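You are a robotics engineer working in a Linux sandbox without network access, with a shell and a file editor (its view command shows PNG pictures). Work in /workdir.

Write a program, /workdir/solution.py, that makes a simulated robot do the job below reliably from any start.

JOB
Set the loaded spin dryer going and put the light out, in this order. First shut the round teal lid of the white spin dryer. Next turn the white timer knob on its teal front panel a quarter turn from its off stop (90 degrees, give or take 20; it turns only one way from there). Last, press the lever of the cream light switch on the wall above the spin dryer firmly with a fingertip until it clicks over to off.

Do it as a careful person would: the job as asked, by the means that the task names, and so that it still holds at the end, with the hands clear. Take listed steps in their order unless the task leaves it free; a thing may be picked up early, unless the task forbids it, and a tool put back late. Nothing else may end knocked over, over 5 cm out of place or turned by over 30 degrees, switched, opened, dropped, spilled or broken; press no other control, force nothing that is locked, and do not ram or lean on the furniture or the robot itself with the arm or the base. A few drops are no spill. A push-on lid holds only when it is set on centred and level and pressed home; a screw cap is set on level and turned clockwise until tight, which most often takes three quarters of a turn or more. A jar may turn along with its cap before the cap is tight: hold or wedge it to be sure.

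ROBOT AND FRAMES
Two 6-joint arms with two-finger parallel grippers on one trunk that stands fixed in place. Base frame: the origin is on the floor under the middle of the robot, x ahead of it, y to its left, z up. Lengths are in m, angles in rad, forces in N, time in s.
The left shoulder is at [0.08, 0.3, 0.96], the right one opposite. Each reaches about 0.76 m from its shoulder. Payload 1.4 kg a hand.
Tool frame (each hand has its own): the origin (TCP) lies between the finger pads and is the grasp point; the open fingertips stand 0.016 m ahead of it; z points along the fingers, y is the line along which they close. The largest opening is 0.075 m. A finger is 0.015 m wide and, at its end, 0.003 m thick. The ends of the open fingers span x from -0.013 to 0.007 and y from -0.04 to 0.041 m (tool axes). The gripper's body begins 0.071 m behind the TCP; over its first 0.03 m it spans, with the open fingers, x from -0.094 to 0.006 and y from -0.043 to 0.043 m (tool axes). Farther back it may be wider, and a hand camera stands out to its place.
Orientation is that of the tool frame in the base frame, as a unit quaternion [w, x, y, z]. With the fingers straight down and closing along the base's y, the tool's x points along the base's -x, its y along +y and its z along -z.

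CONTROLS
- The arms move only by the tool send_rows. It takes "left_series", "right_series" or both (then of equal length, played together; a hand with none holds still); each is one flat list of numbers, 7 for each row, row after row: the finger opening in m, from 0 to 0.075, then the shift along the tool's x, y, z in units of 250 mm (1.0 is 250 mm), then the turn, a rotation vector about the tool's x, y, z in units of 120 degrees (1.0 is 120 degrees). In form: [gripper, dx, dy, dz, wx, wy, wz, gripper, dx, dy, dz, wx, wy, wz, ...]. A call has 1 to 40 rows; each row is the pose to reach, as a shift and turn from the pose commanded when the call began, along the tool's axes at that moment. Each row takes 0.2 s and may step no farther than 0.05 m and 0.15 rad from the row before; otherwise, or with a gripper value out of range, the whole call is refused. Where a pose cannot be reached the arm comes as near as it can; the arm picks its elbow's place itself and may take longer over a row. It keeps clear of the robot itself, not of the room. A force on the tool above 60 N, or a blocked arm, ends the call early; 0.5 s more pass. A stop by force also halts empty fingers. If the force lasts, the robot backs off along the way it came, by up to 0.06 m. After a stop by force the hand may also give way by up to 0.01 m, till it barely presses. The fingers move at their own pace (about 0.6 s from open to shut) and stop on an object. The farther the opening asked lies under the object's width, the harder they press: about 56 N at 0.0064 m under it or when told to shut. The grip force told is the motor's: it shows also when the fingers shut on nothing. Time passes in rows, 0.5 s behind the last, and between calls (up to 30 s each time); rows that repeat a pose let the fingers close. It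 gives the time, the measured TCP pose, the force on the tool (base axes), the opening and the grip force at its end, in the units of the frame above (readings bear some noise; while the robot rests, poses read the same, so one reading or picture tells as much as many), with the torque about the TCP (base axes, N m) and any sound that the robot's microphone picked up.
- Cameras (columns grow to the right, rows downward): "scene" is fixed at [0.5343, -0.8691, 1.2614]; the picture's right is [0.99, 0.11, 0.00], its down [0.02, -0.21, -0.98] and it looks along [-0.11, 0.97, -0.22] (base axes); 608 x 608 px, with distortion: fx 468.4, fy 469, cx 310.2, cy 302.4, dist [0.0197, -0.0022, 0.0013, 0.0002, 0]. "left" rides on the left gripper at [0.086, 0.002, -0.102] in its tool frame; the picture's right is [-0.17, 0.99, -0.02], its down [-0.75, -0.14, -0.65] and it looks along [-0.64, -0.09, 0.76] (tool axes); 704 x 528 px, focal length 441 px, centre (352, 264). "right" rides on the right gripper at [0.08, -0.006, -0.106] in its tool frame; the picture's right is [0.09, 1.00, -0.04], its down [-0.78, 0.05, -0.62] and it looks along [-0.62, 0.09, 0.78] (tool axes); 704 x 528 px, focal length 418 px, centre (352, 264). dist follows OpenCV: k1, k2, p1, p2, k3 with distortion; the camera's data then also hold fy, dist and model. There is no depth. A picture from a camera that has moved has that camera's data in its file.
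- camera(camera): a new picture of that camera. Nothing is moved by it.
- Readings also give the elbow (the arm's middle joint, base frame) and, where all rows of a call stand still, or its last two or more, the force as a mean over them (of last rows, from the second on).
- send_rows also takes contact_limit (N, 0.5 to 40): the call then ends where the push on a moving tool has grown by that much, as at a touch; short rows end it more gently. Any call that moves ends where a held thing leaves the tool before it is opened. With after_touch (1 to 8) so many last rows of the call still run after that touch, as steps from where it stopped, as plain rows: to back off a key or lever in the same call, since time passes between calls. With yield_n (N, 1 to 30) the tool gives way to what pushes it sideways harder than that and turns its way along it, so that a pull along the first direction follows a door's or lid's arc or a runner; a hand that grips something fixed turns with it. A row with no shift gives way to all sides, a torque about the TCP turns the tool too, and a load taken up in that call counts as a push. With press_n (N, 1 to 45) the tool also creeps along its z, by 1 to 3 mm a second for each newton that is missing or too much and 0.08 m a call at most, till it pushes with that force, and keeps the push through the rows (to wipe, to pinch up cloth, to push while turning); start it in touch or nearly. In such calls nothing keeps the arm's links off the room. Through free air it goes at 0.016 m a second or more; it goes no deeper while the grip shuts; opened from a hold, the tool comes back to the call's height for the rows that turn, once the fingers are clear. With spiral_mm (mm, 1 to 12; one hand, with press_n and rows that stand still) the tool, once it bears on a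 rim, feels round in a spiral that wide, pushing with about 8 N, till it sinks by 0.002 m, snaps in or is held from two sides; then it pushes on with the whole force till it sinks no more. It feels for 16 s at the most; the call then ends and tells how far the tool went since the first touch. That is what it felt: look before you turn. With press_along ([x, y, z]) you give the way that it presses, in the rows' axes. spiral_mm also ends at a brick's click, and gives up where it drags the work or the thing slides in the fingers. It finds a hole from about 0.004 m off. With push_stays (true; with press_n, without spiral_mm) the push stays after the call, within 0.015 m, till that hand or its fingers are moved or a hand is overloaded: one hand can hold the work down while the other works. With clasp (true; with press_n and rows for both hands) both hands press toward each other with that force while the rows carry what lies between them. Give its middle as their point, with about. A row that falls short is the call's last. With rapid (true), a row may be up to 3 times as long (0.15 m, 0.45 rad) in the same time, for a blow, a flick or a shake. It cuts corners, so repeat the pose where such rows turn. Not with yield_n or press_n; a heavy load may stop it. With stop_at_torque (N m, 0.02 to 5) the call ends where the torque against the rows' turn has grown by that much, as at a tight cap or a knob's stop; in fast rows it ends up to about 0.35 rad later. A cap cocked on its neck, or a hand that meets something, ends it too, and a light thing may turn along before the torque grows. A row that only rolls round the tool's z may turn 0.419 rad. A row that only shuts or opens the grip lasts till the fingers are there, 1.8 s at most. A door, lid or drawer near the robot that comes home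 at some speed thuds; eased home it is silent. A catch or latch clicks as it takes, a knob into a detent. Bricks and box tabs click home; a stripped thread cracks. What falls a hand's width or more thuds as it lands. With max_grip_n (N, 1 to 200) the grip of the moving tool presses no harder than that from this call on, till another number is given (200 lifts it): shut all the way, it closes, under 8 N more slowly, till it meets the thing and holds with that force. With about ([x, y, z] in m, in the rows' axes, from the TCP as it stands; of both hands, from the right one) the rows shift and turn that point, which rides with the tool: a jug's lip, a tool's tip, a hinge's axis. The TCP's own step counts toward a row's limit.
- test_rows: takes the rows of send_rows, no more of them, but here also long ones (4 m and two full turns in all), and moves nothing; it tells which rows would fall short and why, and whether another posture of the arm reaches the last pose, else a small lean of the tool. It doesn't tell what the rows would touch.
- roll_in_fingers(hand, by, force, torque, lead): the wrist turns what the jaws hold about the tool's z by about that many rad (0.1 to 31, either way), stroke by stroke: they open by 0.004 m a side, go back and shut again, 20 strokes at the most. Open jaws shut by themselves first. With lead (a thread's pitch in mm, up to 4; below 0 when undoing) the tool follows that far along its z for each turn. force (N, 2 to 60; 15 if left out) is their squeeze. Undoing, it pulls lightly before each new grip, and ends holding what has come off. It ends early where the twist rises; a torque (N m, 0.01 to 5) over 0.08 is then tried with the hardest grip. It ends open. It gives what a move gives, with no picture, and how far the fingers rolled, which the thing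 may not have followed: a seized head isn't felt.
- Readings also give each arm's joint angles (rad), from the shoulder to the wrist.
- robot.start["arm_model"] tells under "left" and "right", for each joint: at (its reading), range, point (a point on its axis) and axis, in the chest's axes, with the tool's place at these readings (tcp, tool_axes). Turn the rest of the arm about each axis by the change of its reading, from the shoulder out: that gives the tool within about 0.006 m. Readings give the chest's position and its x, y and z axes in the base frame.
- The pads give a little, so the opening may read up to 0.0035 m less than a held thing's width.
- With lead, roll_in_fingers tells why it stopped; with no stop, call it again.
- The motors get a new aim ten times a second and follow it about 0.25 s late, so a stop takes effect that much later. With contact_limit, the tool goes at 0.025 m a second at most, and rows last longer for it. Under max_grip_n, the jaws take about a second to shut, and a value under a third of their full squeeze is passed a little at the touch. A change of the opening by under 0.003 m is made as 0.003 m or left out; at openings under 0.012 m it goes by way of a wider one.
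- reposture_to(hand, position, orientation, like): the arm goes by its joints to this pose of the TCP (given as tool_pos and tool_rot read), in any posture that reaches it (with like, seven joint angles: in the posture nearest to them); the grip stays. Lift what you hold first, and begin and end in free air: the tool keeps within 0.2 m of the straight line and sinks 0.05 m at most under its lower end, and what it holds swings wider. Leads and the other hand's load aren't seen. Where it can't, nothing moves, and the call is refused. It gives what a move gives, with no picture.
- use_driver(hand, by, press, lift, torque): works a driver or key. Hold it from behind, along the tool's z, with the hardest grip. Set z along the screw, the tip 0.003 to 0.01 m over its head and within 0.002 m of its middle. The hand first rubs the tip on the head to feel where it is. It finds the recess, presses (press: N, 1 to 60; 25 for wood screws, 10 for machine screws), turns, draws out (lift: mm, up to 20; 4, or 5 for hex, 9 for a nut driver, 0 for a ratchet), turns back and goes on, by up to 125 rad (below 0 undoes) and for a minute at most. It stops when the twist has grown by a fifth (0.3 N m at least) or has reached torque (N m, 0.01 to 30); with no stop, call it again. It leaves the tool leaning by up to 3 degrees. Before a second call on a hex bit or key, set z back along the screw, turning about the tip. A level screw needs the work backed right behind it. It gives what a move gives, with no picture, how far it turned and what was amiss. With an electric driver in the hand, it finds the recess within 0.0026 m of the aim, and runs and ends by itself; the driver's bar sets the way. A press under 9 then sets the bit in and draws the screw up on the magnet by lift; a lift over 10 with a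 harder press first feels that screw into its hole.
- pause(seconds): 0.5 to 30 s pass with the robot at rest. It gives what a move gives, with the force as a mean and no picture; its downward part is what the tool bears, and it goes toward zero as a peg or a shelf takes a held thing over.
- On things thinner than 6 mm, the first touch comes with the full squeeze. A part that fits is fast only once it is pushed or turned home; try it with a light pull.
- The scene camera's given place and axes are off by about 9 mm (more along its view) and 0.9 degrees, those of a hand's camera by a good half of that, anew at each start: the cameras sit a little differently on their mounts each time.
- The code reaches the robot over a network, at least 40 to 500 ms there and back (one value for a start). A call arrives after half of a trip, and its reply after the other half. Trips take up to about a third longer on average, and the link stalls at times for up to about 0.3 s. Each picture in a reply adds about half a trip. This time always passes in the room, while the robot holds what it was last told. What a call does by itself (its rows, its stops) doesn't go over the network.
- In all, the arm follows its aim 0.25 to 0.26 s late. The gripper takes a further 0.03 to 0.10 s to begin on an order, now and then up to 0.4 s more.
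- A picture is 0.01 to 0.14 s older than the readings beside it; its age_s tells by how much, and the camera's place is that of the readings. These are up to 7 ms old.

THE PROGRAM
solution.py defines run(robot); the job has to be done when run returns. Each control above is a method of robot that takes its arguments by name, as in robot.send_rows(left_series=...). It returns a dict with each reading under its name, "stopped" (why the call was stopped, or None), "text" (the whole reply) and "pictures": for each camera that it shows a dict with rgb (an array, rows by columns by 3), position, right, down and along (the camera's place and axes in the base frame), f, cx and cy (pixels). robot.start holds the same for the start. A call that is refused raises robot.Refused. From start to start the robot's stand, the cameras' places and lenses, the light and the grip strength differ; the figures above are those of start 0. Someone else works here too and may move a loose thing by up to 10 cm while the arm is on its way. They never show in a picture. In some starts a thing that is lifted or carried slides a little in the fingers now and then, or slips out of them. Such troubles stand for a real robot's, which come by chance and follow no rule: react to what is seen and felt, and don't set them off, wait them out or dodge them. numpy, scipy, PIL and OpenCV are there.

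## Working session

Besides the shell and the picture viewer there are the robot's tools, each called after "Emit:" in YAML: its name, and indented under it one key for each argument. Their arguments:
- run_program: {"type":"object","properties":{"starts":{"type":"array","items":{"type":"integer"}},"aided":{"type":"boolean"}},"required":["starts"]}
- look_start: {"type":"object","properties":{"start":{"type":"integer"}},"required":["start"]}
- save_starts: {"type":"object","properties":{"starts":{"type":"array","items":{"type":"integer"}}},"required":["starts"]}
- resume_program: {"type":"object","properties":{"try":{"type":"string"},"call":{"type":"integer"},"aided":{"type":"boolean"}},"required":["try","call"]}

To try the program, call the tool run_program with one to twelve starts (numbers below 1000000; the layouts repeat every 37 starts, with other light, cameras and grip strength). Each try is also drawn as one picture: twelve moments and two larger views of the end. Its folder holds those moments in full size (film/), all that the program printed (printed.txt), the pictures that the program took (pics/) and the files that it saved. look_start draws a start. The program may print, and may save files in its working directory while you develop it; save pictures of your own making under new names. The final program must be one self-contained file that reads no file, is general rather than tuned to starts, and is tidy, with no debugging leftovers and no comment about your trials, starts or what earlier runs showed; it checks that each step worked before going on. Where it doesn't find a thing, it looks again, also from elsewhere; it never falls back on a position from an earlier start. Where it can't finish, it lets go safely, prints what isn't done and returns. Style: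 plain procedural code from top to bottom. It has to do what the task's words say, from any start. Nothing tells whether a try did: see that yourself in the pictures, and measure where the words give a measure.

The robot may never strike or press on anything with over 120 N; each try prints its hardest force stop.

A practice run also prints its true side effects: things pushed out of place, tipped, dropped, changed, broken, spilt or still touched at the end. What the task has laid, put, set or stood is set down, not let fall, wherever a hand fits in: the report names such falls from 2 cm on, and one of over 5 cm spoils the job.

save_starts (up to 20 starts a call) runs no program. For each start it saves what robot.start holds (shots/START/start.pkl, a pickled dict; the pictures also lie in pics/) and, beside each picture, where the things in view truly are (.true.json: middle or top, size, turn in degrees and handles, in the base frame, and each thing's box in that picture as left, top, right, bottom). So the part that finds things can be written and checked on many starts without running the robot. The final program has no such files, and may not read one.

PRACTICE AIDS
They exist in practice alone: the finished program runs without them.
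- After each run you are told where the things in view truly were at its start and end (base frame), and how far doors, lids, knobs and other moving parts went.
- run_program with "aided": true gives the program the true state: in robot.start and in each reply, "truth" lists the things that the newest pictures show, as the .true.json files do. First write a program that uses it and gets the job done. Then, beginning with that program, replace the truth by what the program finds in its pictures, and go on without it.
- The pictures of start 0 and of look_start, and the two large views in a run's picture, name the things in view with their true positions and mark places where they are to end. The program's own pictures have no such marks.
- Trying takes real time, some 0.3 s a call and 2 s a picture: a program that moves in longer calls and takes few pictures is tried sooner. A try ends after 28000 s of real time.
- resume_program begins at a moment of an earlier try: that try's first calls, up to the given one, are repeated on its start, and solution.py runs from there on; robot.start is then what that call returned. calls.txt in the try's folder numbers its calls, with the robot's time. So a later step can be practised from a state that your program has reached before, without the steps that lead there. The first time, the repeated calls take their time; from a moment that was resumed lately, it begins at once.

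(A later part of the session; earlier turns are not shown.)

View /workdir/tmp/m0.png

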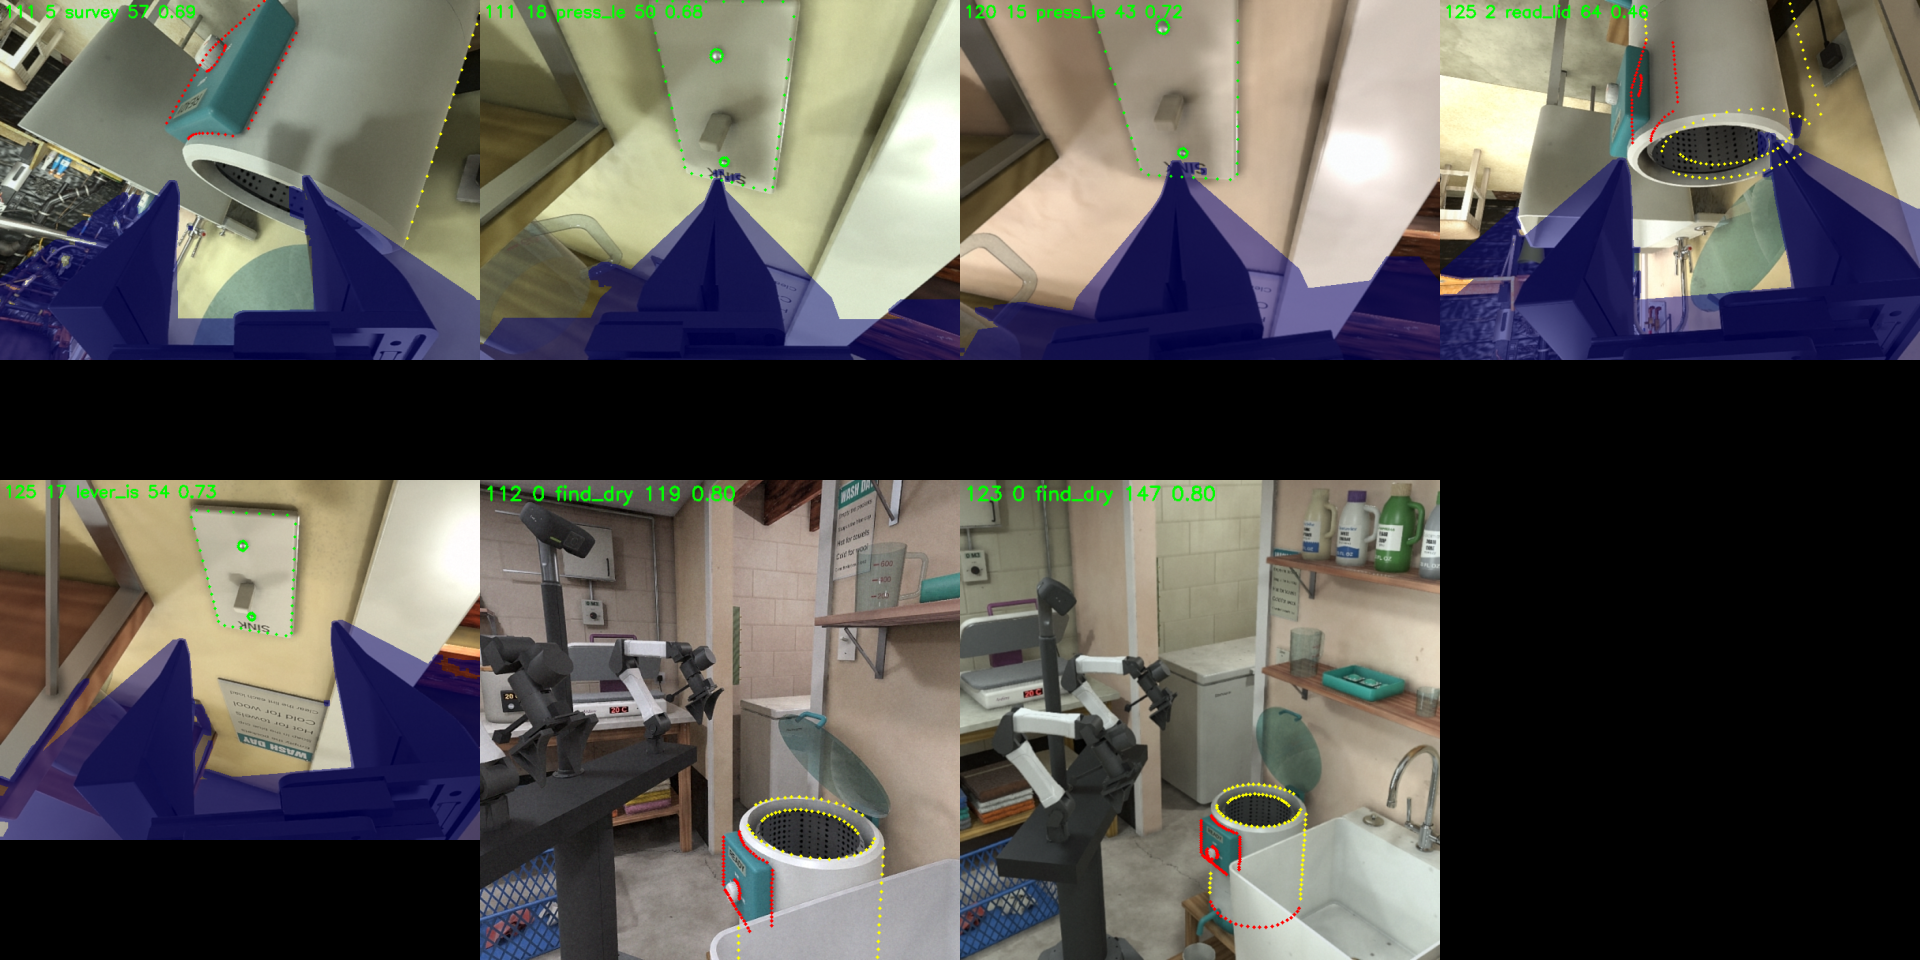

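```bash
cd /workdir; cat build.sh; wc -l src/*.py; cat src/a_head.py src/b_move.py
```

```text
#!/bin/bash
cd /workdir
cat src/[a-g]_*.py > solution.py
[ "$1" = final ] || cat dev/dbg.py >> solution.py
python3 -m py_compile solution.py && wc -l solution.py
  138 src/a_head.py
  209 src/b_move.py
  376 src/c_see.py
   70 src/d_lid.py
   73 src/e_knob.py
  138 src/f_switch.py
   51 src/g_run.py
 1055 total
"""Shuts the spin dryer's lid, turns its timer a quarter turn and switches the light off.

The outlines of the dryer and of the switch are fitted to every picture. One running estimate holds
their places together with the errors of the cameras and of the arms' joint readings.

Work is planned in the dryer frame: its origin is the foot of the knob, x points into the dryer and
toward the wall behind it, y to the left and z up.
"""
import cv2
import numpy as np
from scipy.spatial.transform import Rotation

X, Y, Z = np.eye(3)
HANDS = ("left", "right")

# The arms; their joints are swing, shoulder, elbow, wrist pitch, wrist yaw and roll.
FOOT = {"left": np.array([0.06, 0.3, 0.96]), "right": np.array([0.06, -0.3, 0.96])}
SHOULDER, UPPER, FORE, FORE_BEND, WRIST = 0.02, 0.264, 0.2523, 0.240, 0.074
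HAND_Z, HAND_X = 0.1665, 0.044
LOW = np.array([-2.58, -1.0, 0.42, -1.536, -1.45, -2.059])
HIGH = np.array([2.58, 2.059, 3.054, 1.536, 1.45, 2.059])
STIFFNESS = np.array([80.0, 80.0, 80.0, 12.0, 12.0, 12.0])
TUCKED = np.array([-0.6, 2.2, 1.0, 0.0, 0.0])

# The hand, in tool axes.
OPEN, AJAR, SHUT = 0.075, 0.062, 0.0
FINGERTIP = np.array([0.0, 0.0, 0.016])
PADS = np.array([-0.003, 0.0, 0.007])
LENS = np.array([0.083, 0.0, -0.104])
FINGER_EDGE = np.array([(0.004, 0.017, -0.034), (0.004, 0.0075, -0.010), (0.004, 0.003, 0.016),
                        (0.004, 0.0, 0.016), (-0.005, 0.0, 0.016), (-0.018, 0.0, 0.001)])
FINGER_HULL = np.array([(0.003, 0.0, 0.016), (0.003, 0.003, 0.016), (0.006, 0.04, -0.055), (-0.05, 0.0, -0.03),
                        (-0.094, 0.0, -0.05), (0.006, 0.0, -0.07), (0.006, 0.04, -0.07)])

# The shape of the dryer. The lid's own frame runs from the hinge to its front, left and out of its top.
PANEL_HALF, PANEL_LOW, PANEL_HIGH, PANEL_ROUND = 0.083, -0.053, 0.0995, 0.006
WINDOW_HALF, WINDOW_LOW, WINDOW_HIGH, WINDOW_THICK = 0.0448, 0.0618, 0.0879, 0.0014
KNOB_R, KNOB_FLANK, KNOB_HEIGHT = 0.0197, 0.0188, 0.0205
DRUM_X, DRUM_R, DRUM_TOP, SKIRT_Z = 0.195, 0.17, 0.125, -0.274
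RIM_R, MOUTH_R, BASKET_R, BASKET_TOP = 0.16, 0.1493, 0.119, 0.105
HINGE = np.array([0.36, 0.0, 0.145])
LID_MID, LID_R, LID_UNDER, LID_OVER = 0.165, 0.1633, -0.018, -0.009
LID_ANGLES = np.radians(np.arange(0.0, 89.0, 1.5))
WALL_X = 0.413

# The shape of the switch, from the middle of its plate's face.
PLATE_HALF, PLATE_HIGH, PLATE_THICK = 0.0348, 0.0569, 0.005
SCREW_Z, SCREW_R, LABEL_Z = 0.035, 0.0029, 0.047
LEVER_LENGTH, LEVER_HALF, LEVER_THICK, LEVER_THROW = 0.021, 0.006, 0.007, np.radians(18)

# The parts of the running estimate, and how far each may be off before anything has been seen.
DRYER, SWITCH = slice(0, 4), slice(4, 7)
CAMERA_ERROR = {"scene": slice(7, 13), "left": slice(13, 19), "right": slice(19, 25)}
JOINT_ERROR = {"left": slice(25, 31), "right": slice(31, 37)}
SPREAD = np.r_[[0.3] * 4, 0.015, 0.3, 0.3, [0.006] * 3, [0.01] * 3, ([0.003] * 3 + [0.007] * 3) * 2,
               np.radians([1.5, 1.5, 1.5, 3.0, 2.0, 2.5] * 2)]


# Geometry

def unit(v):
    return v / np.linalg.norm(v, axis=-1, keepdims=True)


def dot(a, b):
    return (a * b).sum(-1)


def times(amount, vector):
    return np.asarray(amount)[..., None] * vector


def turn(vectors):
    """Rotation matrices for rotation vectors."""
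    return Rotation.from_rotvec(np.reshape(vectors, (-1, 3))).as_matrix().reshape(np.shape(vectors) + (3,))


def pointing(z):
    """Tool axes with the fingers along z and the camera's side as low as it can be."""
    y = unit(np.cross(z, -Z))
    return np.stack([np.cross(y, unit(z)), y, unit(z)], -1)


def grid(*ranges):
    return [values.ravel() for values in np.meshgrid(*ranges, indexing="ij")]


def ring(count):
    """Outward and tangent directions round the z axis."""
    angle = (np.arange(count) + 0.5) * 2 * np.pi / count
    outward = times(np.cos(angle), X) + times(np.sin(angle), Y)
    return outward, np.cross(Z, outward)


def lid_axes(angle):
    """The lid's axes in the dryer frame; the matrix is its own inverse."""
    return turn(times(angle, Y)) * (-1, 1, 1)


def dryer_frame(estimate):
    return estimate[DRYER][:3], turn(estimate[DRYER][3] * Z)


def forward(hand, q):
    """The tool's place and axes at joint angles q, and points along the arm."""
    out = times(np.cos(q[..., 0]), X) + times(np.sin(q[..., 0]), Y)
    side = np.cross(Z, out)
    leans = (q[..., 1], q[..., 1] + q[..., 2] - FORE_BEND, q[..., 1] + q[..., 2] + q[..., 3])
    upper, fore, link = (times(np.sin(lean), out) + times(np.cos(lean), Z) for lean in leans)
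    shoulder = FOOT[hand] + SHOULDER * out
    elbow = shoulder + UPPER * upper
    knuckle = elbow + FORE * fore
    wrist = knuckle + WRIST * link
    z = times(np.cos(q[..., 4]), link) + times(np.sin(q[..., 4]), side)
    unrolled = np.cross(side, link)
    x = times(np.cos(q[..., 5]), unrolled) + times(np.sin(q[..., 5]), np.cross(z, unrolled))
    arm = [*np.linspace(shoulder, elbow, 4)[:3], *np.linspace(elbow, knuckle, 5), wrist - 0.06 * unrolled]
    return wrist + HAND_Z * z + HAND_X * x, np.stack([x, np.cross(z, x), z], -1), np.stack(arm, -2)


def inverse(hand, pos, rot):
    """Joint angles for tool poses; what is out of reach comes out with the elbow past its limit."""
    x, z = rot[..., 0], rot[..., 2]
    wrist = pos - HAND_Z * z - HAND_X * x - FOOT[hand]
    out = unit(wrist * (1, 1, 0))
    side = np.cross(Z, out)
    pitch = (np.arctan2(dot(z, out), z[..., 2]) + 1.0) % (2 * np.pi) - 1.0
    far = dot(wrist, out) - SHOULDER - WRIST * np.sin(pitch)
    high = wrist[..., 2] - WRIST * np.cos(pitch)
    bend = np.arccos(np.clip((far ** 2 + high ** 2 - UPPER ** 2 - FORE ** 2) / (2 * UPPER * FORE), -1, 1))
    shoulder = np.arctan2(far, high) - np.arctan2(FORE * np.sin(bend), UPPER + FORE * np.cos(bend))
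    elbow = bend + FORE_BEND
    unrolled = np.cross(side, times(np.sin(pitch), out) + times(np.cos(pitch), Z))
    return np.stack([np.arctan2(out[..., 1], out[..., 0]), shoulder, elbow, pitch - shoulder - elbow,
                     np.arcsin(np.clip(dot(z, side), -1, 1)),
                     np.arctan2(dot(x, np.cross(z, unrolled)), dot(x, unrolled))], -1)


# Keeping clear

def hand_balls(gap):
    """Balls that cover the hand, as x, y, z and radius in tool axes, from the fingertips back."""
    y = gap / 2
    side = [(-0.003, y + 0.002, 0.010, 0.006), (-0.025, y + 0.004, -0.012, 0.006), (0, y + 0.008, -0.02, 0.007),
            (-0.05, y + 0.008, -0.037, 0.008), (-0.088, y + 0.018, -0.055, 0.008), (0, y + 0.03, -0.06, 0.01),
            (-0.04, y + 0.03, -0.06, 0.01), (-0.088, 0.036, -0.08, 0.01), (0, 0.036, -0.08, 0.01)]
    middle = [(0.092, 0, -0.112, 0.025), (0.04, 0, -0.12, 0.012), (-0.044, 0, -0.11, 0.03), (-0.044, 0, -0.165, 0.03)]
    return np.array([(a, sign * b, c, radius) for a, b, c, radius in side for sign in (-1, 1)] + middle)


def arm_balls(hand, q, gap):
    pos, rot, arm = forward(hand, q)
    balls = hand_balls(gap)
    centres = pos[..., None, :] + balls[:, :3] @ np.swapaxes(rot, -1, -2)
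    return np.concatenate([centres, arm[..., 2:, :]], -2), np.r_[balls[:, 3], [0.04] * 7], arm[..., :3, :]


def box_distance(p, low, high):
    d = np.maximum(np.asarray(low) - p, p - np.asarray(high))
    return np.linalg.norm(np.maximum(d, 0), axis=-1) + np.minimum(d.max(-1), 0)


def can_distance(p, middle, radius, low, high):
    radial = np.hypot(p[..., 0] - middle, p[..., 1]) - radius
    axial = np.maximum(low - p[..., 2], p[..., 2] - high)
    return np.hypot(np.maximum(radial, 0), np.maximum(axial, 0)) + np.minimum(np.maximum(radial, axial), 0)


def clearance(job, hand, q, gap, lid=None, touching=False):
    """The arm's least distance from the robot and the room; when touching, the fingers' ends do not count."""
    centres, radii, upper_arm = arm_balls(hand, q, gap)
    other = HANDS[hand == "left"]
    other_arm = arm_balls(other, posture(job, other), SHUT)[0][[0, 8, 18, 20, -6, -4, -2, -1]]
    origin, axes = dryer_frame(job["estimate"])
    p = (centres - origin) @ axes
    from_hinge = (p - HINGE) @ lid_axes(job["lid"] if lid is None else lid)
    own_arm = np.linalg.norm(centres[..., None, :] - upper_arm[..., None, :, :], axis=-1).min(-1) - 0.02
    room = np.min([
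        np.where(radii < 0.04, own_arm, 1.0),
        np.linalg.norm(centres[..., None, :] - other_arm, axis=-1).min(-1) - 0.06,
        box_distance(centres, (-0.14, -0.45, 0.80), (0.16, 0.45, 0.88)),  # the bar that bears the arms
        box_distance(centres, (-0.12, -0.09, 0.0), (0.09, 0.09, 0.88)),  # the trunk
        box_distance(centres, (-0.12, -0.05, 0.88), (0.09, 0.05, 1.7)),  # the mast
        WALL_X - p[..., 0],
        box_distance(p, (WALL_X - 0.02, 0.21, -1), (1, 0.30, 2)),  # the door frame
        box_distance(p, (0.2, -1, 0.58), (1, 0.065, 1.2)),  # the shelf
        box_distance(p, (0.33, 0.0, 0.49), (1, 0.05, 0.6)),  # its bracket
        box_distance(p, (-0.18, -1, -1), (1, -0.27, 0.22)),  # the sink
        can_distance(p, DRUM_X, DRUM_R, -1, DRUM_TOP),
        box_distance(p, (0, -PANEL_HALF, PANEL_LOW), (0.08, PANEL_HALF, PANEL_HIGH)),
        can_distance(from_hinge, LID_MID, LID_R, LID_UNDER, 0.002),
        box_distance(from_hinge, (0.288, -0.042, 0), (0.302, 0.042, 0.034)),  # the lid's handle
    ], 0) - radii
    return room[..., 6 if touching else 0:].min(-1)


def joint_room(job, hand, q):
    """How far the joints are from their limits, both as they truly stand and as they read."""
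    both = np.stack([q, q - job["estimate"][JOINT_ERROR[hand]]])
    return np.minimum(both - LOW, HIGH - both).min((0, -1))


def joints_for(job, hand, pos, rot):
    """True joint angles for tool poses in the dryer frame."""
    origin, axes = dryer_frame(job["estimate"])
    return inverse(hand, origin + pos @ axes.T, axes @ rot)


def choose(job, pos, rot, gap, dislike, lid=None):
    """The hand and the best of several tool paths (paths by steps, dryer frame), or None if none can be done."""
    best, best_score = None, -np.inf
    for hand in HANDS:
        q = joints_for(job, hand, pos, rot)
        ease = joint_room(job, hand, q).min(-1) / 0.2
        able = np.flatnonzero(ease > 0)
        if len(able):
            ease = np.minimum(ease[able], clearance(job, hand, q[able], gap, lid, touching=True).min(-1) / 0.02)
            score = np.where(ease > 0, np.minimum(ease, 1) - dislike.ravel()[able], -np.inf)
            if score.max() > best_score:
                best_score, k = score.max(), able[score.argmax()]
                best = hand, pos[k], rot[k]
    return best


# Moving

def read_pose(reading, hand):
    w, x, y, z = reading[hand + "_tool_rot"]
    return np.array(reading[hand + "_tool_pos"]), Rotation.from_quat([x, y, z, w]).as_matrix()


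def posture(job, hand):
    """The arm's true joint angles."""
    return inverse(hand, *read_pose(job["reading"], hand)) + job["estimate"][JOINT_ERROR[hand]]


def tool_pose(job, hand):
    """The tool's true place and axes, in the dryer frame."""
    origin, axes = dryer_frame(job["estimate"])
    pos, rot, _ = forward(hand, posture(job, hand))
    return (pos + job["estimate"][CAMERA_ERROR[hand]][:3] - origin) @ axes, axes.T @ rot


def anchor(job, hand):
    """Commands the arm to where it stands, so that the pose from which rows count is known."""
    pos, rot = read_pose(job["reading"], hand)
    job["aim"][hand] = inverse(hand, pos, rot)
    x, y, z, w = Rotation.from_matrix(rot).as_quat().tolist()
    job["reading"] = job["robot"].reposture_to(hand=hand, position=pos.tolist(), orientation=[w, x, y, z],
                                               like=job["reading"][hand + "_joint angles"])


def play(job, hand, aims, gap, pace=1.0, **options):
    """Sends rows that lead the arm through commanded joint angles."""
    steps = [job["aim"][hand]]
    for aim in aims:
        pos, rot, _ = forward(hand, np.linspace(steps[-1], aim, 11))
        shift = np.linalg.norm(np.diff(pos, axis=0), axis=1).max()
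        twist = Rotation.from_matrix(np.swapaxes(rot[:-1], 1, 2) @ rot[1:]).magnitude().max()
        count = max(10 * shift / 0.035, 10 * twist / 0.12, abs(aim - steps[-1]).max() / 0.15) / pace
        steps.extend(np.linspace(steps[-1], aim, int(count) + 2)[1:])
    for first in range(1, len(steps), 24):
        part = np.array(steps[first - 1:first + 24])
        pos, rot, _ = forward(hand, part)
        rows = np.c_[np.full(len(part), gap), (pos - pos[0]) @ rot[0] / 0.25,
                     Rotation.from_matrix(rot[0].T @ rot).as_rotvec() / np.radians(120)][1:]
        job["reading"] = job["robot"].send_rows(**{hand + "_series": rows.ravel().tolist()}, **options)
        job["aim"][hand] = part[-1]
        stopped = job["reading"]["stopped"]
        if stopped:
            anchor(job, hand)
            raise RuntimeError(f"the {hand} arm was stopped ({stopped})")


def follow(job, hand, pos, rot, gap, pace=0.4, **options):
    """Leads the tool through poses in the dryer frame."""
    origin, axes = dryer_frame(job["estimate"])
    q = joints_for(job, hand, pos - job["estimate"][CAMERA_ERROR[hand]][:3] @ axes, rot)
    play(job, hand, np.atleast_2d(q - job["estimate"][JOINT_ERROR[hand]]), gap, pace, **options)


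def settle(job, hand, pos, rot, gap, lead):
    """Goes to a pose and makes up for what friction leaves; gives the lead that the command needs for that."""
    follow(job, hand, pos + lead, rot, gap)
    for _ in range(4):
        miss = pos - tool_pose(job, hand)[0]
        if np.linalg.norm(miss) < 0.002 or np.linalg.norm(lead + miss) > 0.02:
            break
        lead = lead + 0.8 * miss
        follow(job, hand, pos + lead, rot, gap)
    return lead


def set_fingers(job, hand, gap, squeeze=35):
    play(job, hand, [job["aim"][hand]] * 3, gap, max_grip_n=squeeze)


def travel(job, hand, goal, gap):
    """Takes the arm through free air to true joint angles, bending the way round whatever is in it."""
    here = posture(job, hand)
    width = max(gap, job["reading"][hand + "_finger_gap"])
    needed = min(0.04, clearance(job, hand, np.array([here, goal]), width).min() - 0.003)
    way = np.linspace(here, goal, 4)
    random = np.random.default_rng(0)
    for scatter in (0.0, 0.6, 0.4, 0.3, 0.2, 0.8, 0.4, 0.2, 0.1):
        ways = np.repeat(way[None], 100 if scatter else 1, 0)
        ways[1:, 1:3] += random.normal(size=ways[1:, 1:3].shape) * random.uniform(0, scatter, (len(ways) - 1, 1, 1))
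        ways[1:, 1:3] = np.clip(ways[1:, 1:3], LOW + 0.15, HIGH - 0.15)
        q = np.linspace(ways[:, :-1], ways[:, 1:], 12)
        room = clearance(job, hand, q, width)
        wrist_out = np.linalg.norm((forward(hand, q)[2][..., -2, :] - FOOT[hand])[..., :2], axis=-1)
        room = np.minimum(room, wrist_out - 0.03)
        lengths = np.linalg.norm(np.diff(ways, axis=1), axis=-1)
        cost = (lengths * (1 + 100 * np.maximum(0.05 - room, 0).mean(0))).sum(-1)
        least = room.min((0, 2))
        best = (cost + 300 * np.maximum(needed - least, 0)).argmin()
        way = ways[best]
        if least[best] >= needed and scatter < 0.35:
            break
    if least[best] < min(needed, 0.015):
        raise RuntimeError(f"the {hand} arm has no clear way")
    play(job, hand, way[1:] - job["estimate"][JOINT_ERROR[hand]], gap)
    if np.linalg.norm(forward(hand, goal)[0] - forward(hand, posture(job, hand))[0]) > 0.035:
        anchor(job, hand)
        raise RuntimeError(f"the {hand} arm did not arrive")


def tuck(job, hand):
    """Draws the arm in, with its camera toward the dryer."""
    origin, axes = dryer_frame(job["estimate"])
    toward = origin + 0.12 * axes[:, 0] - FOOT[hand]
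    travel(job, hand, np.r_[np.arctan2(toward[1], toward[0]), TUCKED], OPEN)


def viewpoints(job, hand, target, nearest, farthest):
    """Free postures from which the hand's camera has a point above its fingers, and the directions to them."""
    random = np.random.default_rng(0)
    away = unit(random.normal(size=(6000, 3)))
    lens = target + times(random.uniform(nearest, farthest, len(away)), away)
    rot = pointing(-away) @ turn(times(random.uniform(-0.8, 0.8, len(away)), Z)) @ turn(0.45 * Y)
    q = joints_for(job, hand, lens - rot @ LENS, rot)
    able = joint_room(job, hand, q) > 0.2
    able &= np.linalg.norm((forward(hand, q)[2][:, -2] - FOOT[hand])[:, :2], axis=-1) > 0.1
    able[able] = clearance(job, hand, q[able], OPEN) > 0.06
    return q[able], away[able]
```

```bash
cd /workdir; cat src/c_see.py src/d_lid.py
```

```text
# Pictures

def project(view, points):
    d = (points - view["position"]) @ view["axes"]
    depth = np.maximum(d[..., 2], 0.35 * np.linalg.norm(d, axis=-1))
    x, y = d[..., 0] / depth, d[..., 1] / depth
    k1, k2, p1, p2, k3 = view.get("dist", np.zeros(5))
    r2 = np.minimum(x * x + y * y, 1.5)
    gain = 1 + r2 * (k1 + r2 * (k2 + r2 * k3))
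    u = x * gain + 2 * p1 * x * y + p2 * (r2 + 2 * x * x)
    v = y * gain + p1 * (r2 + 2 * y * y) + 2 * p2 * x * y
    return np.stack([view["f"] * u + view["cx"], view.get("fy", view["f"]) * v + view["cy"]], -1) - 0.5


def sample(image, pixels):
    flat = pixels.reshape(-1, 2).astype(np.float32)
    values = cv2.remap(image, np.resize(flat, (len(flat) // 1024 + 1, 1024, 2)), None, cv2.INTER_LINEAR)
    return values.reshape(-1, *image.shape[2:])[:len(flat)].reshape(pixels.shape[:-1] + image.shape[2:])


def moved(view, error):
    """The view with its camera shifted and turned."""
    return dict(view, position=view["position"] + error[:3], axes=turn(error[3:]) @ view["axes"])


def seen_from(view, origin, axes):
    """The view with its camera's place given in another frame."""
    return dict(view, position=(view["position"] - origin) @ axes, axes=axes.T @ view["axes"])


def make_view(name, picture, reading):
    """A picture with its colour maps and a mask of what the hand leaves free. A hand's camera is put in tool axes."""
    rgb = cv2.GaussianBlur(np.asarray(picture["rgb"], np.float32), (0, 0), 0.8) + 12
    view = dict(picture, name=name, position=np.asarray(picture["position"], float),
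                axes=np.stack([picture["right"], picture["down"], picture["along"]], -1), log=np.log(rgb),
                teal=np.log((rgb[..., 1] + rgb[..., 2]) / (2 * rgb[..., 0])), free=np.ones(rgb.shape[:2], np.float32))
    if name == "scene":
        return view
    view = seen_from(view, *read_pose(reading, name))
    finger = FINGER_HULL + reading[name + "_finger_gap"] / 2 * Y
    rail = np.stack(grid([0.006], [-0.07, 0.07], [-0.062, -0.1]), -1)
    hand = np.zeros(rgb.shape[:2], np.uint8)
    for shape in (finger, finger * (1, -1, 1), rail):
        cv2.fillConvexPoly(hand, cv2.convexHull(project(view, shape).astype(np.int32)), 1)
    black = (rgb.max(-1) < 85) & (view["teal"] < 0.45)
    hand = cv2.erode(hand, np.ones((15, 15))) | (cv2.dilate(hand, np.ones((45, 45))) & black)
    return dict(view, free=1 - cv2.dilate(hand, np.ones((7, 7))).astype(np.float32),
                joints=inverse(name, *read_pose(reading, name)))


def placed(view, estimate):
    """The view with its camera where the estimate has it, in the dryer frame."""
    name = view["name"]
    if name != "scene":
        pos, rot, _ = forward(name, view["joints"] + estimate[JOINT_ERROR[name]])
        view = dict(view, position=pos + rot @ view["position"], axes=rot @ view["axes"])
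    return seen_from(moved(view, estimate[CAMERA_ERROR[name]]), *dryer_frame(estimate))


# Outlines: lists of edges, each with its kind, its points, its tangents and the directions across it

def edge(kind, points, tangent, across, keep=True):
    keep = np.broadcast_to(keep, len(points))
    return (kind, *(np.broadcast_to(v, points.shape)[keep] for v in (points, tangent, across)))


def rectangle(half, low, high, inset, spacing):
    """The sides of an upright rectangle, as points, tangent and outward direction."""
    sides = []
    for outward, distance, tangent, first, last in ((Y, half, Z, low, high), (-Y, half, Z, low, high),
                                                    (Z, high, Y, -half, half), (-Z, -low, Y, -half, half)):
        along = np.linspace(first + inset, last - inset, max(3, round((last - first) / spacing)))
        sides.append((distance * outward + times(along, tangent), tangent, outward))
    return sides


def finger_outline(eye):
    edges = []
    for side in (-1, 1):
        corners = (FINGER_EDGE + OPEN / 2 * Y) * (1, side, 1)
        for a, b, outward in zip(corners, corners[1:], (side * Y, side * Y, Z, -side * Y, -side * Y)):
            edges.append(edge("black", a + times(np.linspace(0.2, 0.8, 6), b - a), unit(b - a), outward))
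    return edges


def panel_outline(eye):
    edges = []
    for p, tangent, outward in rectangle(PANEL_HALF, PANEL_LOW, PANEL_HIGH, 0.012, 0.011):
        if (eye - p[0]) @ outward > 0:
            p[:, 0] = DRUM_X - np.sqrt(DRUM_R ** 2 - p[:, 1] ** 2)
            edges.append(edge("teal", p, tangent, X, dot(eye - p, (p - DRUM_X * X) * (1, 1, 0)) > 0))
        elif eye[0] < 0:
            p += PANEL_ROUND * (X - outward)
            normal = unit(np.cross(eye - p, tangent))
            normal = times(np.sign(normal @ outward), normal)
            edges.append(edge("teal", p + PANEL_ROUND * normal, tangent, normal))
    for p, tangent, outward in rectangle(WINDOW_HALF, WINDOW_LOW, WINDOW_HIGH, 0.004, 0.011):
        edges.append(edge("teal", p - WINDOW_THICK * X, tangent, -outward, -eye[0] > 1.3 * eye @ eye))
    outward, tangent = (v[:, [2, 0, 1]] for v in ring(24))
    near_side = outward @ eye > KNOB_R
    edges.append(edge("teal", KNOB_R * outward - times(~near_side, KNOB_FLANK * X), tangent, -outward,
                      unit(eye)[0] < np.where(near_side, -0.15, -0.5)))
    return edges


def dryer_outline(eye):
    edges = panel_outline(eye)
    axis = DRUM_X * X
    level = (eye - axis) * (1, 1, 0)
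    for sign in (-1, 1):
        outward = turn(sign * Z * np.arccos(min(DRUM_R / np.linalg.norm(level), 1))) @ unit(level)
        p = axis + DRUM_R * outward + times(np.linspace(SKIRT_Z + 0.02, DRUM_TOP - 0.02, 18), Z)
        edges.append(edge("plain", p, Z, outward, (p[:, 2] < PANEL_LOW - 0.1) | (outward[0] > -0.6)))
    outward, tangent = ring(48)
    facing = dot(unit(eye - axis - DRUM_R * outward), outward)
    edges.append(edge("teal", axis + DRUM_R * outward + SKIRT_Z * Z, tangent, Z, facing > 0.15))
    if eye[2] > DRUM_TOP + 0.2 * np.linalg.norm(level):
        edges.append(edge("plain", axis + RIM_R * outward + DRUM_TOP * Z, tangent, outward, facing < -0.5))
        edges.append(edge("plain", axis + MOUTH_R * outward + DRUM_TOP * Z, tangent, outward, facing > 0))
        p = axis + BASKET_R * outward + BASKET_TOP * Z
        at_mouth = p + (eye - p) * (DRUM_TOP - BASKET_TOP) / (eye[2] - BASKET_TOP) - axis
        in_sight = np.hypot(at_mouth[:, 0], at_mouth[:, 1]) < MOUTH_R - 0.01
        edges.append(edge("plain", p, tangent, outward, in_sight & (facing < -0.3)))
    return edges


def lid_rim(eye, angle):
    axes = lid_axes(angle)
    eye = (eye - HINGE) @ axes
    outward, tangent = ring(48)
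    p = LID_MID * X + LID_R * outward
    flank = dot(eye - p, outward) > 0
    over = flank == (eye[2] < LID_OVER)
    p[:, 2] = np.where(over, LID_OVER, LID_UNDER)
    return edge("tinted", HINGE + p @ axes, tangent @ axes, np.where(over[:, None], Z, -Z) @ axes,
                flank | (abs(eye[2] - LID_OVER) > 0.02))


# Fitting outlines to pictures

def edge_in_picture(view, points, tangents, across):
    """The pixels of an edge and its normals there."""
    pixels = project(view, points)
    normals = unit(project(view, points + 0.001 * tangents) - pixels + 1e-12)[:, ::-1] * (1, -1)
    return pixels, times(np.sign(dot(normals, project(view, points + 0.001 * across) - pixels)), normals)


def edge_strength(view, kind, pixels, normals, reach):
    """How much the picture looks like an edge of this kind, pixel by pixel along the normals, and what is in view."""
    across = np.arange(-reach - 2.0, reach + 3.0)[:, None, None] * normals[:, None, None]
    along = np.array([-2.0, 0.0, 2.0])[:, None] * (normals[:, ::-1] * (1, -1))[:, None, None]
    bleed = 0.6 * normals if kind == "teal" else 0
    spots = (pixels - bleed)[:, None, None] + across + along
    free = sample(view["free"], spots).min(2) > 0.99
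    profile = sample(view["teal" if kind in ("teal", "tinted") else "log"], spots).mean(2)
    step = profile[:, 2:] - profile[:, :-2]
    if kind in ("plain", "faint"):
        strength = np.linalg.norm(step, axis=-1) / (0.25 if kind == "plain" else 0.1)
    elif kind == "black":
        strength = step.mean(-1) / 0.2
    else:
        strength = -step / (0.25 if kind == "teal" else 0.1)
    return np.maximum(strength, 0) * (free[:, 2:] & free[:, :-2]), free[:, reach + 2]


def match_edges(view, outline, reach):
    """Points of the outline with the picture's nearest edges and their normals, and how many points are in view."""
    matches, in_view = [], 0
    offsets = np.arange(-reach, reach + 1.0)
    for kind, points, tangents, across in outline(view["position"]):
        pixels, normals = edge_in_picture(view, points, tangents, across)
        strength, visible = edge_strength(view, kind, pixels, normals, reach)
        before, at, after = strength[:, :-2], strength[:, 1:-1], strength[:, 2:]
        score = np.minimum(at, 1 + 0.1 * at) * (at >= before) * (at > after) * np.exp(-0.5 * (offsets / reach) ** 2)
        peak = np.arange(len(points)), score.argmax(1)
        fine = 0.5 * (before - after)[peak] / np.minimum((before - 2 * at + after)[peak], -1e-6)
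        seen = pixels + times(offsets[peak[1]] + np.clip(fine, -1, 1), normals)
        found = visible & (score[peak] > 0) & (at[peak] > 0.35)
        matches.append(np.c_[points, seen, normals][found])
        in_view += visible.sum()
    return (*np.split(np.concatenate(matches), [3, 5], axis=1), in_view)


def fit(view_for, outline, guess, prior, covariance, reaches):
    """Finds the numbers for which view_for lays the outline on the picture's edges, weighed against a prior.

    Gives the count of points that fit, their share of those in view, the numbers and their covariance.
    """
    values, known = guess, np.linalg.inv(covariance)
    for reach in reaches:
        points, seen, normals, in_view = match_edges(view_for(values), outline, reach)
        misfit, *nudged = [dot(project(view_for(v), points) - seen, normals)
                           for v in (values, *(values + 1e-5 * np.eye(len(values))))]
        slope = (np.array(nudged) - misfit) / 1e-5
        for _ in range(3):
            weight = 1 / ((1 + (2 * misfit / reach) ** 2) * (1.5 + reach / 2)) ** 2
            information = known + (slope * weight) @ slope.T
            change = -np.linalg.solve(information, slope @ (weight * misfit) + known @ (values - prior))
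            values, misfit = values + change, misfit + change @ slope
    view = view_for(values)
    millimetre = 0.001 * view["f"] / np.linalg.norm(points - view["position"], axis=-1)
    count = (abs(misfit) < np.maximum(1.8, millimetre)).sum()
    return count, count / max(in_view, 1), values, np.linalg.inv(information)


def mount_error(view, mean_picture):
    """How a hand's camera sits off its given place, told by the open fingers in the mean of its pictures."""
    view = dict(view, log=mean_picture, free=np.ones_like(view["free"]))
    sideways = np.linspace(-0.012, 0.012, 25)
    shifts = np.stack(grid(sideways, sideways, np.linspace(-0.015, 0.015, 11)), -1) @ view["axes"].T
    score = 0
    for _, points, tangents, across in finger_outline(view["position"]):
        normals = edge_in_picture(view, points, tangents, across)[1]
        pixels = project(view, points - shifts[:, None])
        contrast = sample(mean_picture, pixels + 3 * normals) - sample(mean_picture, pixels - 3 * normals)
        score = score + np.clip(contrast.mean(-1), -0.5, 0.5).sum(-1)
    guess = np.r_[shifts[score.argmax()], 0, 0, 0]
    return fit(lambda error: moved(view, error), finger_outline, guess, np.zeros(6), 0.005 ** 2 * np.eye(6),
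               (6, 4, 3))[2]


def take_view(job, name):
    job["reading"] = job["robot"].pause(seconds=0.5)
    view = make_view(name, job["robot"].camera(camera=name)["pictures"][name], job["reading"])
    if name == "scene":
        return view
    pictures = job["finger pictures"][name]
    if len(pictures) < 5 and job["reading"][name + "_finger_gap"] > OPEN - 0.001:
        pictures.append(view["log"])
        job["mount"][name] = mount_error(view, np.mean(pictures, 0))
    forget(job, CAMERA_ERROR[name])
    return moved(view, job["mount"][name])


def forget(job, part, value=0.0):
    job["estimate"][part] = value
    job["covariance"][part] = job["covariance"][:, part] = 0
    job["covariance"][part, part] = np.diag(SPREAD[part] ** 2)


def accept(job, fits, least_count, least_share):
    """Makes the best of some fits the running estimate, if it is a good one."""
    count, share, estimate, covariance = max(fits, key=lambda f: f[0] * f[1], default=(0, 0, None, None))
    if count < least_count or share < least_share:
        return False
    job.update(estimate=estimate, covariance=covariance)
    return True


# Finding the dryer

def dryer_patches():
    """Points on the teal panel, on the white drum and in the dark basket."""
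    y, z = grid(np.linspace(-0.07, 0.07, 6), np.linspace(-0.037, 0.095, 6))
    bare = (np.hypot(y, z) > 0.035) & ((abs(y) > 0.05) | (abs(z - 0.073) > 0.016))
    teal = (0.003 * X + times(y, Y) + times(z, Z))[bare]
    angle, z = np.c_[grid(np.radians(np.arange(-60, 61, 15)), [-0.2, -0.14, 0.125]),
                     grid(np.radians([-52, 52]), [-0.08, -0.03, 0.02, 0.07])]
    wall = np.stack([DRUM_X - RIM_R * np.cos(angle), RIM_R * np.sin(angle), z], -1)
    white = np.r_[wall, (DRUM_X, 0, DRUM_TOP) + 0.152 * ring(20)[0]]
    dark = (DRUM_X, 0, BASKET_TOP) + np.r_[0.03 * ring(4)[0], 0.075 * ring(12)[0]]
    return teal, white, dark


def patch_maps(view):
    """How well each pixel suits each of the dryer's patches."""
    grey = view["log"].mean(-1)
    teal = np.clip((view["teal"] - 0.3) / 0.25, 0, 1)
    light = np.clip((grey - np.median(grey[view["free"] > 0]) + 0.55) / 0.5, 0, 1)
    maps = 2 * teal - 0.6, 1.3 * ((1 - teal) * light - teal - 0.5), 0.7 * ((1 - teal) * (1 - light) - 0.4)
    return [cv2.GaussianBlur(m * view["free"], (0, 0), 2) for m in maps]


def dryer_guesses(view):
    """Likely places and headings of the dryer, for a view whose camera is given in the base frame."""
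    rows, columns = np.nonzero((view["teal"] * view["free"])[::7, ::7] > 0.42)
    pixels = 7 * np.c_[columns, rows][::len(rows) // 400 + 1]
    rays = unit(np.c_[(pixels - (view["cx"], view["cy"])) / view["f"], np.ones(len(pixels))]) @ view["axes"].T
    spots = (view["position"] + times(np.geomspace(0.25, 3.2, 50), rays[:, None])).reshape(-1, 3) - 0.03 * Z
    spots = spots[(np.hypot(spots[:, 0], spots[:, 1]) < 1.0) & (abs(spots[:, 2] - 0.7) < 0.25)]
    maps, found = patch_maps(view), []
    for heading in np.radians(np.arange(-180, 180, 8)):
        axes = turn(heading * Z)
        facing = spots[unit((spots - view["position"]) * (1, 1, 0)) @ axes[:, 0] > 0.2]
        if len(facing):
            score = sum(sample(m, project(view, facing[:, None] + p @ axes.T)).mean(-1)
                        for m, p in zip(maps, dryer_patches()))
            found.append((score.max(), facing[score.argmax()], heading))
    return [np.r_[spot + nearer * (view["position"] - spot), heading]
            for _, spot, heading in sorted(found, key=lambda f: -f[0])[:3] for nearer in (0.0, 0.08, 0.16)]


def aligned(view, estimate):
    """The estimate with the camera turned so that the dryer's patches lie best on the picture."""
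    here = placed(view, estimate)
    spins = np.stack(grid(*[np.radians(np.arange(-10, 11))] * 2, [0]), -1) @ here["axes"].T
    score = sum(sample(m, project(here, here["position"] + (p - here["position"]) @ turn(spins))).mean(-1)
                for m, p in zip(patch_maps(view), dryer_patches()))
    guess = estimate.copy()
    guess[CAMERA_ERROR[view["name"]]][3:] += dryer_frame(estimate)[1] @ spins[(score - 3 * dot(spins, spins)).argmax()]
    return guess


def spot_dryer(job, view):
    """Seeks the dryer anywhere in a picture."""
    forget(job, DRYER)
    fits = []
    for pose in dryer_guesses(placed(view, job["estimate"])):
        guess = job["estimate"].copy()
        guess[DRYER] = pose
        fits.append(fit(lambda e: placed(view, e), dryer_outline, guess, guess, job["covariance"],
                        (14, 12, 9, 7, 5, 4, 3)))
    return accept(job, fits, 90, 0.8)


def track_dryer(job, view, outline=dryer_outline):
    """Refines the estimate with a picture of the dryer where it is expected."""
    fits = [fit(lambda e: placed(view, e), outline, guess, job["estimate"], job["covariance"], reaches)
            for guess in (job["estimate"], aligned(view, job["estimate"]))
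            for reaches in ((24, 16, 10, 7, 5, 4), (10, 7, 5, 4))]
    return accept(job, fits, 40, 0.65)


def lid_votes(job, view):
    """For each angle of the lid, the share of its rim that the picture shows there."""
    view = placed(view, job["estimate"])
    votes = []
    for angle in LID_ANGLES:
        kind, *rim = lid_rim(view["position"], angle)
        strength = edge_strength(view, kind, *edge_in_picture(view, *rim), 2)[0].max(1)
        votes.append(np.clip((strength - 0.2) / 0.6, 0, 1).sum() / 48)
    return np.array(votes)


def find_dryer(job):
    """Seeks the dryer with the scene camera, and then with each tucked hand swung from side to side."""
    for hand in HANDS:
        anchor(job, hand)
        play(job, hand, [np.r_[job["aim"][hand][0], TUCKED]], OPEN)
    if spot_dryer(job, take_view(job, "scene")):
        return
    for hand, inward in (("right", 1), ("left", -1)):
        for swing in (0.5, 1.0, 0.0, -0.5):
            play(job, hand, [np.r_[inward * swing, TUCKED]], OPEN)
            if spot_dryer(job, take_view(job, hand)):
                return
    raise RuntimeError("the spin dryer is not to be seen")


def read_lid(job):
    """Measures the lid's angle with all three cameras, with the arms out of the way."""
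    votes = 0
    for hand in HANDS:
        tuck(job, hand)
    for name in ("scene", *HANDS):
        view = take_view(job, name)
        if track_dryer(job, view) or name == "scene":
            votes = votes + lid_votes(job, view)
    if votes.max() < 0.3:
        raise RuntimeError("the lid is not to be seen")
    job["lid"] = LID_ANGLES[votes.argmax()]


def survey(job, hand):
    """Looks at the dryer in unlike postures, which tells the errors of the arm's joint readings."""
    postures, directions = viewpoints(job, hand, np.array([0.1, 0.0, 0.08]), 0.34, 0.6)
    postures = postures[(directions[:, 0] < -0.45) & (directions[:, 2] > 0.25)]
    used, good = [posture(job, hand)], 0
    while good < 2 and len(used) <= min(5, len(postures)):
        novelty = np.linalg.norm(postures[:, None] - np.array(used), axis=-1).min(1)
        used.append(postures[novelty.argmax()])
        travel(job, hand, used[-1], OPEN)
        good += track_dryer(job, take_view(job, hand))
    tuck(job, hand)


# The lid

def on_lid(angle, vectors):
    """Vectors of the lid's own frame in the dryer's axes."""
    return (lid_axes(angle) @ vectors[..., None])[..., 0]


def hook_poses(bearing, skew, slant, side, angle, overlap):
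    """Poses of the open hand astride the lid's rim, at a bearing round it from its front."""
    outward, back = (times(np.cos(b), X) + times(np.sin(b), Y) for b in (bearing, bearing + skew))
    lean = np.minimum(angle, np.radians(76))
    z = on_lid(lean, times(np.sin(slant), Z) - times(np.cos(slant), back))
    behind = on_lid(lean, times(np.cos(slant), Z) + times(np.sin(slant), back))
    rear_tip = HINGE + on_lid(angle, LID_MID * X + times(LID_R - overlap, outward) + 0.02 * Z)
    y = times(side, behind)
    return rear_tip - OPEN / 2 * behind - FINGERTIP[2] * z, np.stack([np.cross(y, z), y, z], -1)


def lower_lid(job):
    """Puts a finger behind the raised lid and draws it forward till its top can be reached."""
    bearing, skew, slant, side = (v[:, None] for v in grid(np.outer([-1, 1], [0.65, 0.85, 1.05, 1.25]),
                                                           [-0.6, -0.3, 0.0, 0.3], [0.2, 0.4, 0.55], [-1, 1]))
    angles = np.r_[[job["lid"]] * 2, np.linspace(job["lid"], 0.62, 7), 0.66, 0.66]
    overlaps = np.r_[-0.05, -0.01, [0.035] * 8, -0.05]
    dislike = 0.5 * (abs(abs(bearing) - 1.05) + abs(skew) + abs(slant - 0.4))
    plan = choose(job, *hook_poses(bearing, skew, slant, side, angles, overlaps), OPEN, dislike, angles)
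    if plan is None:
        raise RuntimeError("the lid's rim is out of reach")
    hand, pos, rot = plan
    travel(job, hand, joints_for(job, hand, pos[0], rot[0]), OPEN)
    follow(job, hand, pos[:3], rot[:3], OPEN)
    follow(job, hand, pos[3:], rot[3:], OPEN)
    job["lid"] = angles[-1]


def press_lid(job, overshoot):
    """Pushes the lid down with the shut fingers; tells whether they came down to the top of a shut lid."""
    across, heading, slope, roll = (v[:, None] for v in grid([-0.07, 0.07], np.radians(np.arange(-90, 91, 15)),
                                                             [0.6, 0.8, 1.0, 1.2], np.linspace(-1.5, 1.5, 7)))
    angles = np.r_[np.linspace(job["lid"] + 0.25, 0.0, 7), 0.3]
    tips = HINGE + on_lid(angles, 0.24 * X + times(across, Y))
    fingers = times(np.cos(heading), X) + times(np.sin(heading), Y) - times(np.tan(slope - 0.3 * angles), Z)
    rot = pointing(fingers) @ turn(times(roll, Z))
    dislike = 0.5 * abs(slope - 1.0) + 0.1 * abs(roll) + 0.1 * abs(heading)
    plan = choose(job, tips - rot @ FINGERTIP, rot, SHUT, dislike, np.minimum(angles, job["lid"]))
    if plan is None:
        raise RuntimeError("the lid's top is out of reach")
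    hand, pos, rot = plan
    travel(job, hand, joints_for(job, hand, pos[0], rot[0]), SHUT)
    follow(job, hand, pos[:-1], rot[:-1], SHUT)
    follow(job, hand, pos[-2] - overshoot * Z, rot[-2], SHUT, pace=0.08)
    height = tool_pose(job, hand)[0][2] - pos[-2, 2]
    follow(job, hand, pos[-2:], rot[-2:], SHUT)
    job["lid"] = max(height, 0.0) / 0.24
    return height < 0.018


def shut_lid(job):
    for overshoot in (0.04, 0.04, 0.06, 0.09, 0.12):
        felt_shut = False
        if job["lid"] > np.radians(50):
            lower_lid(job)
        else:
            felt_shut = press_lid(job, overshoot)
        read_lid(job)
        if felt_shut and job["lid"] < np.radians(4):
            return
    raise RuntimeError("the lid does not stay shut")
```

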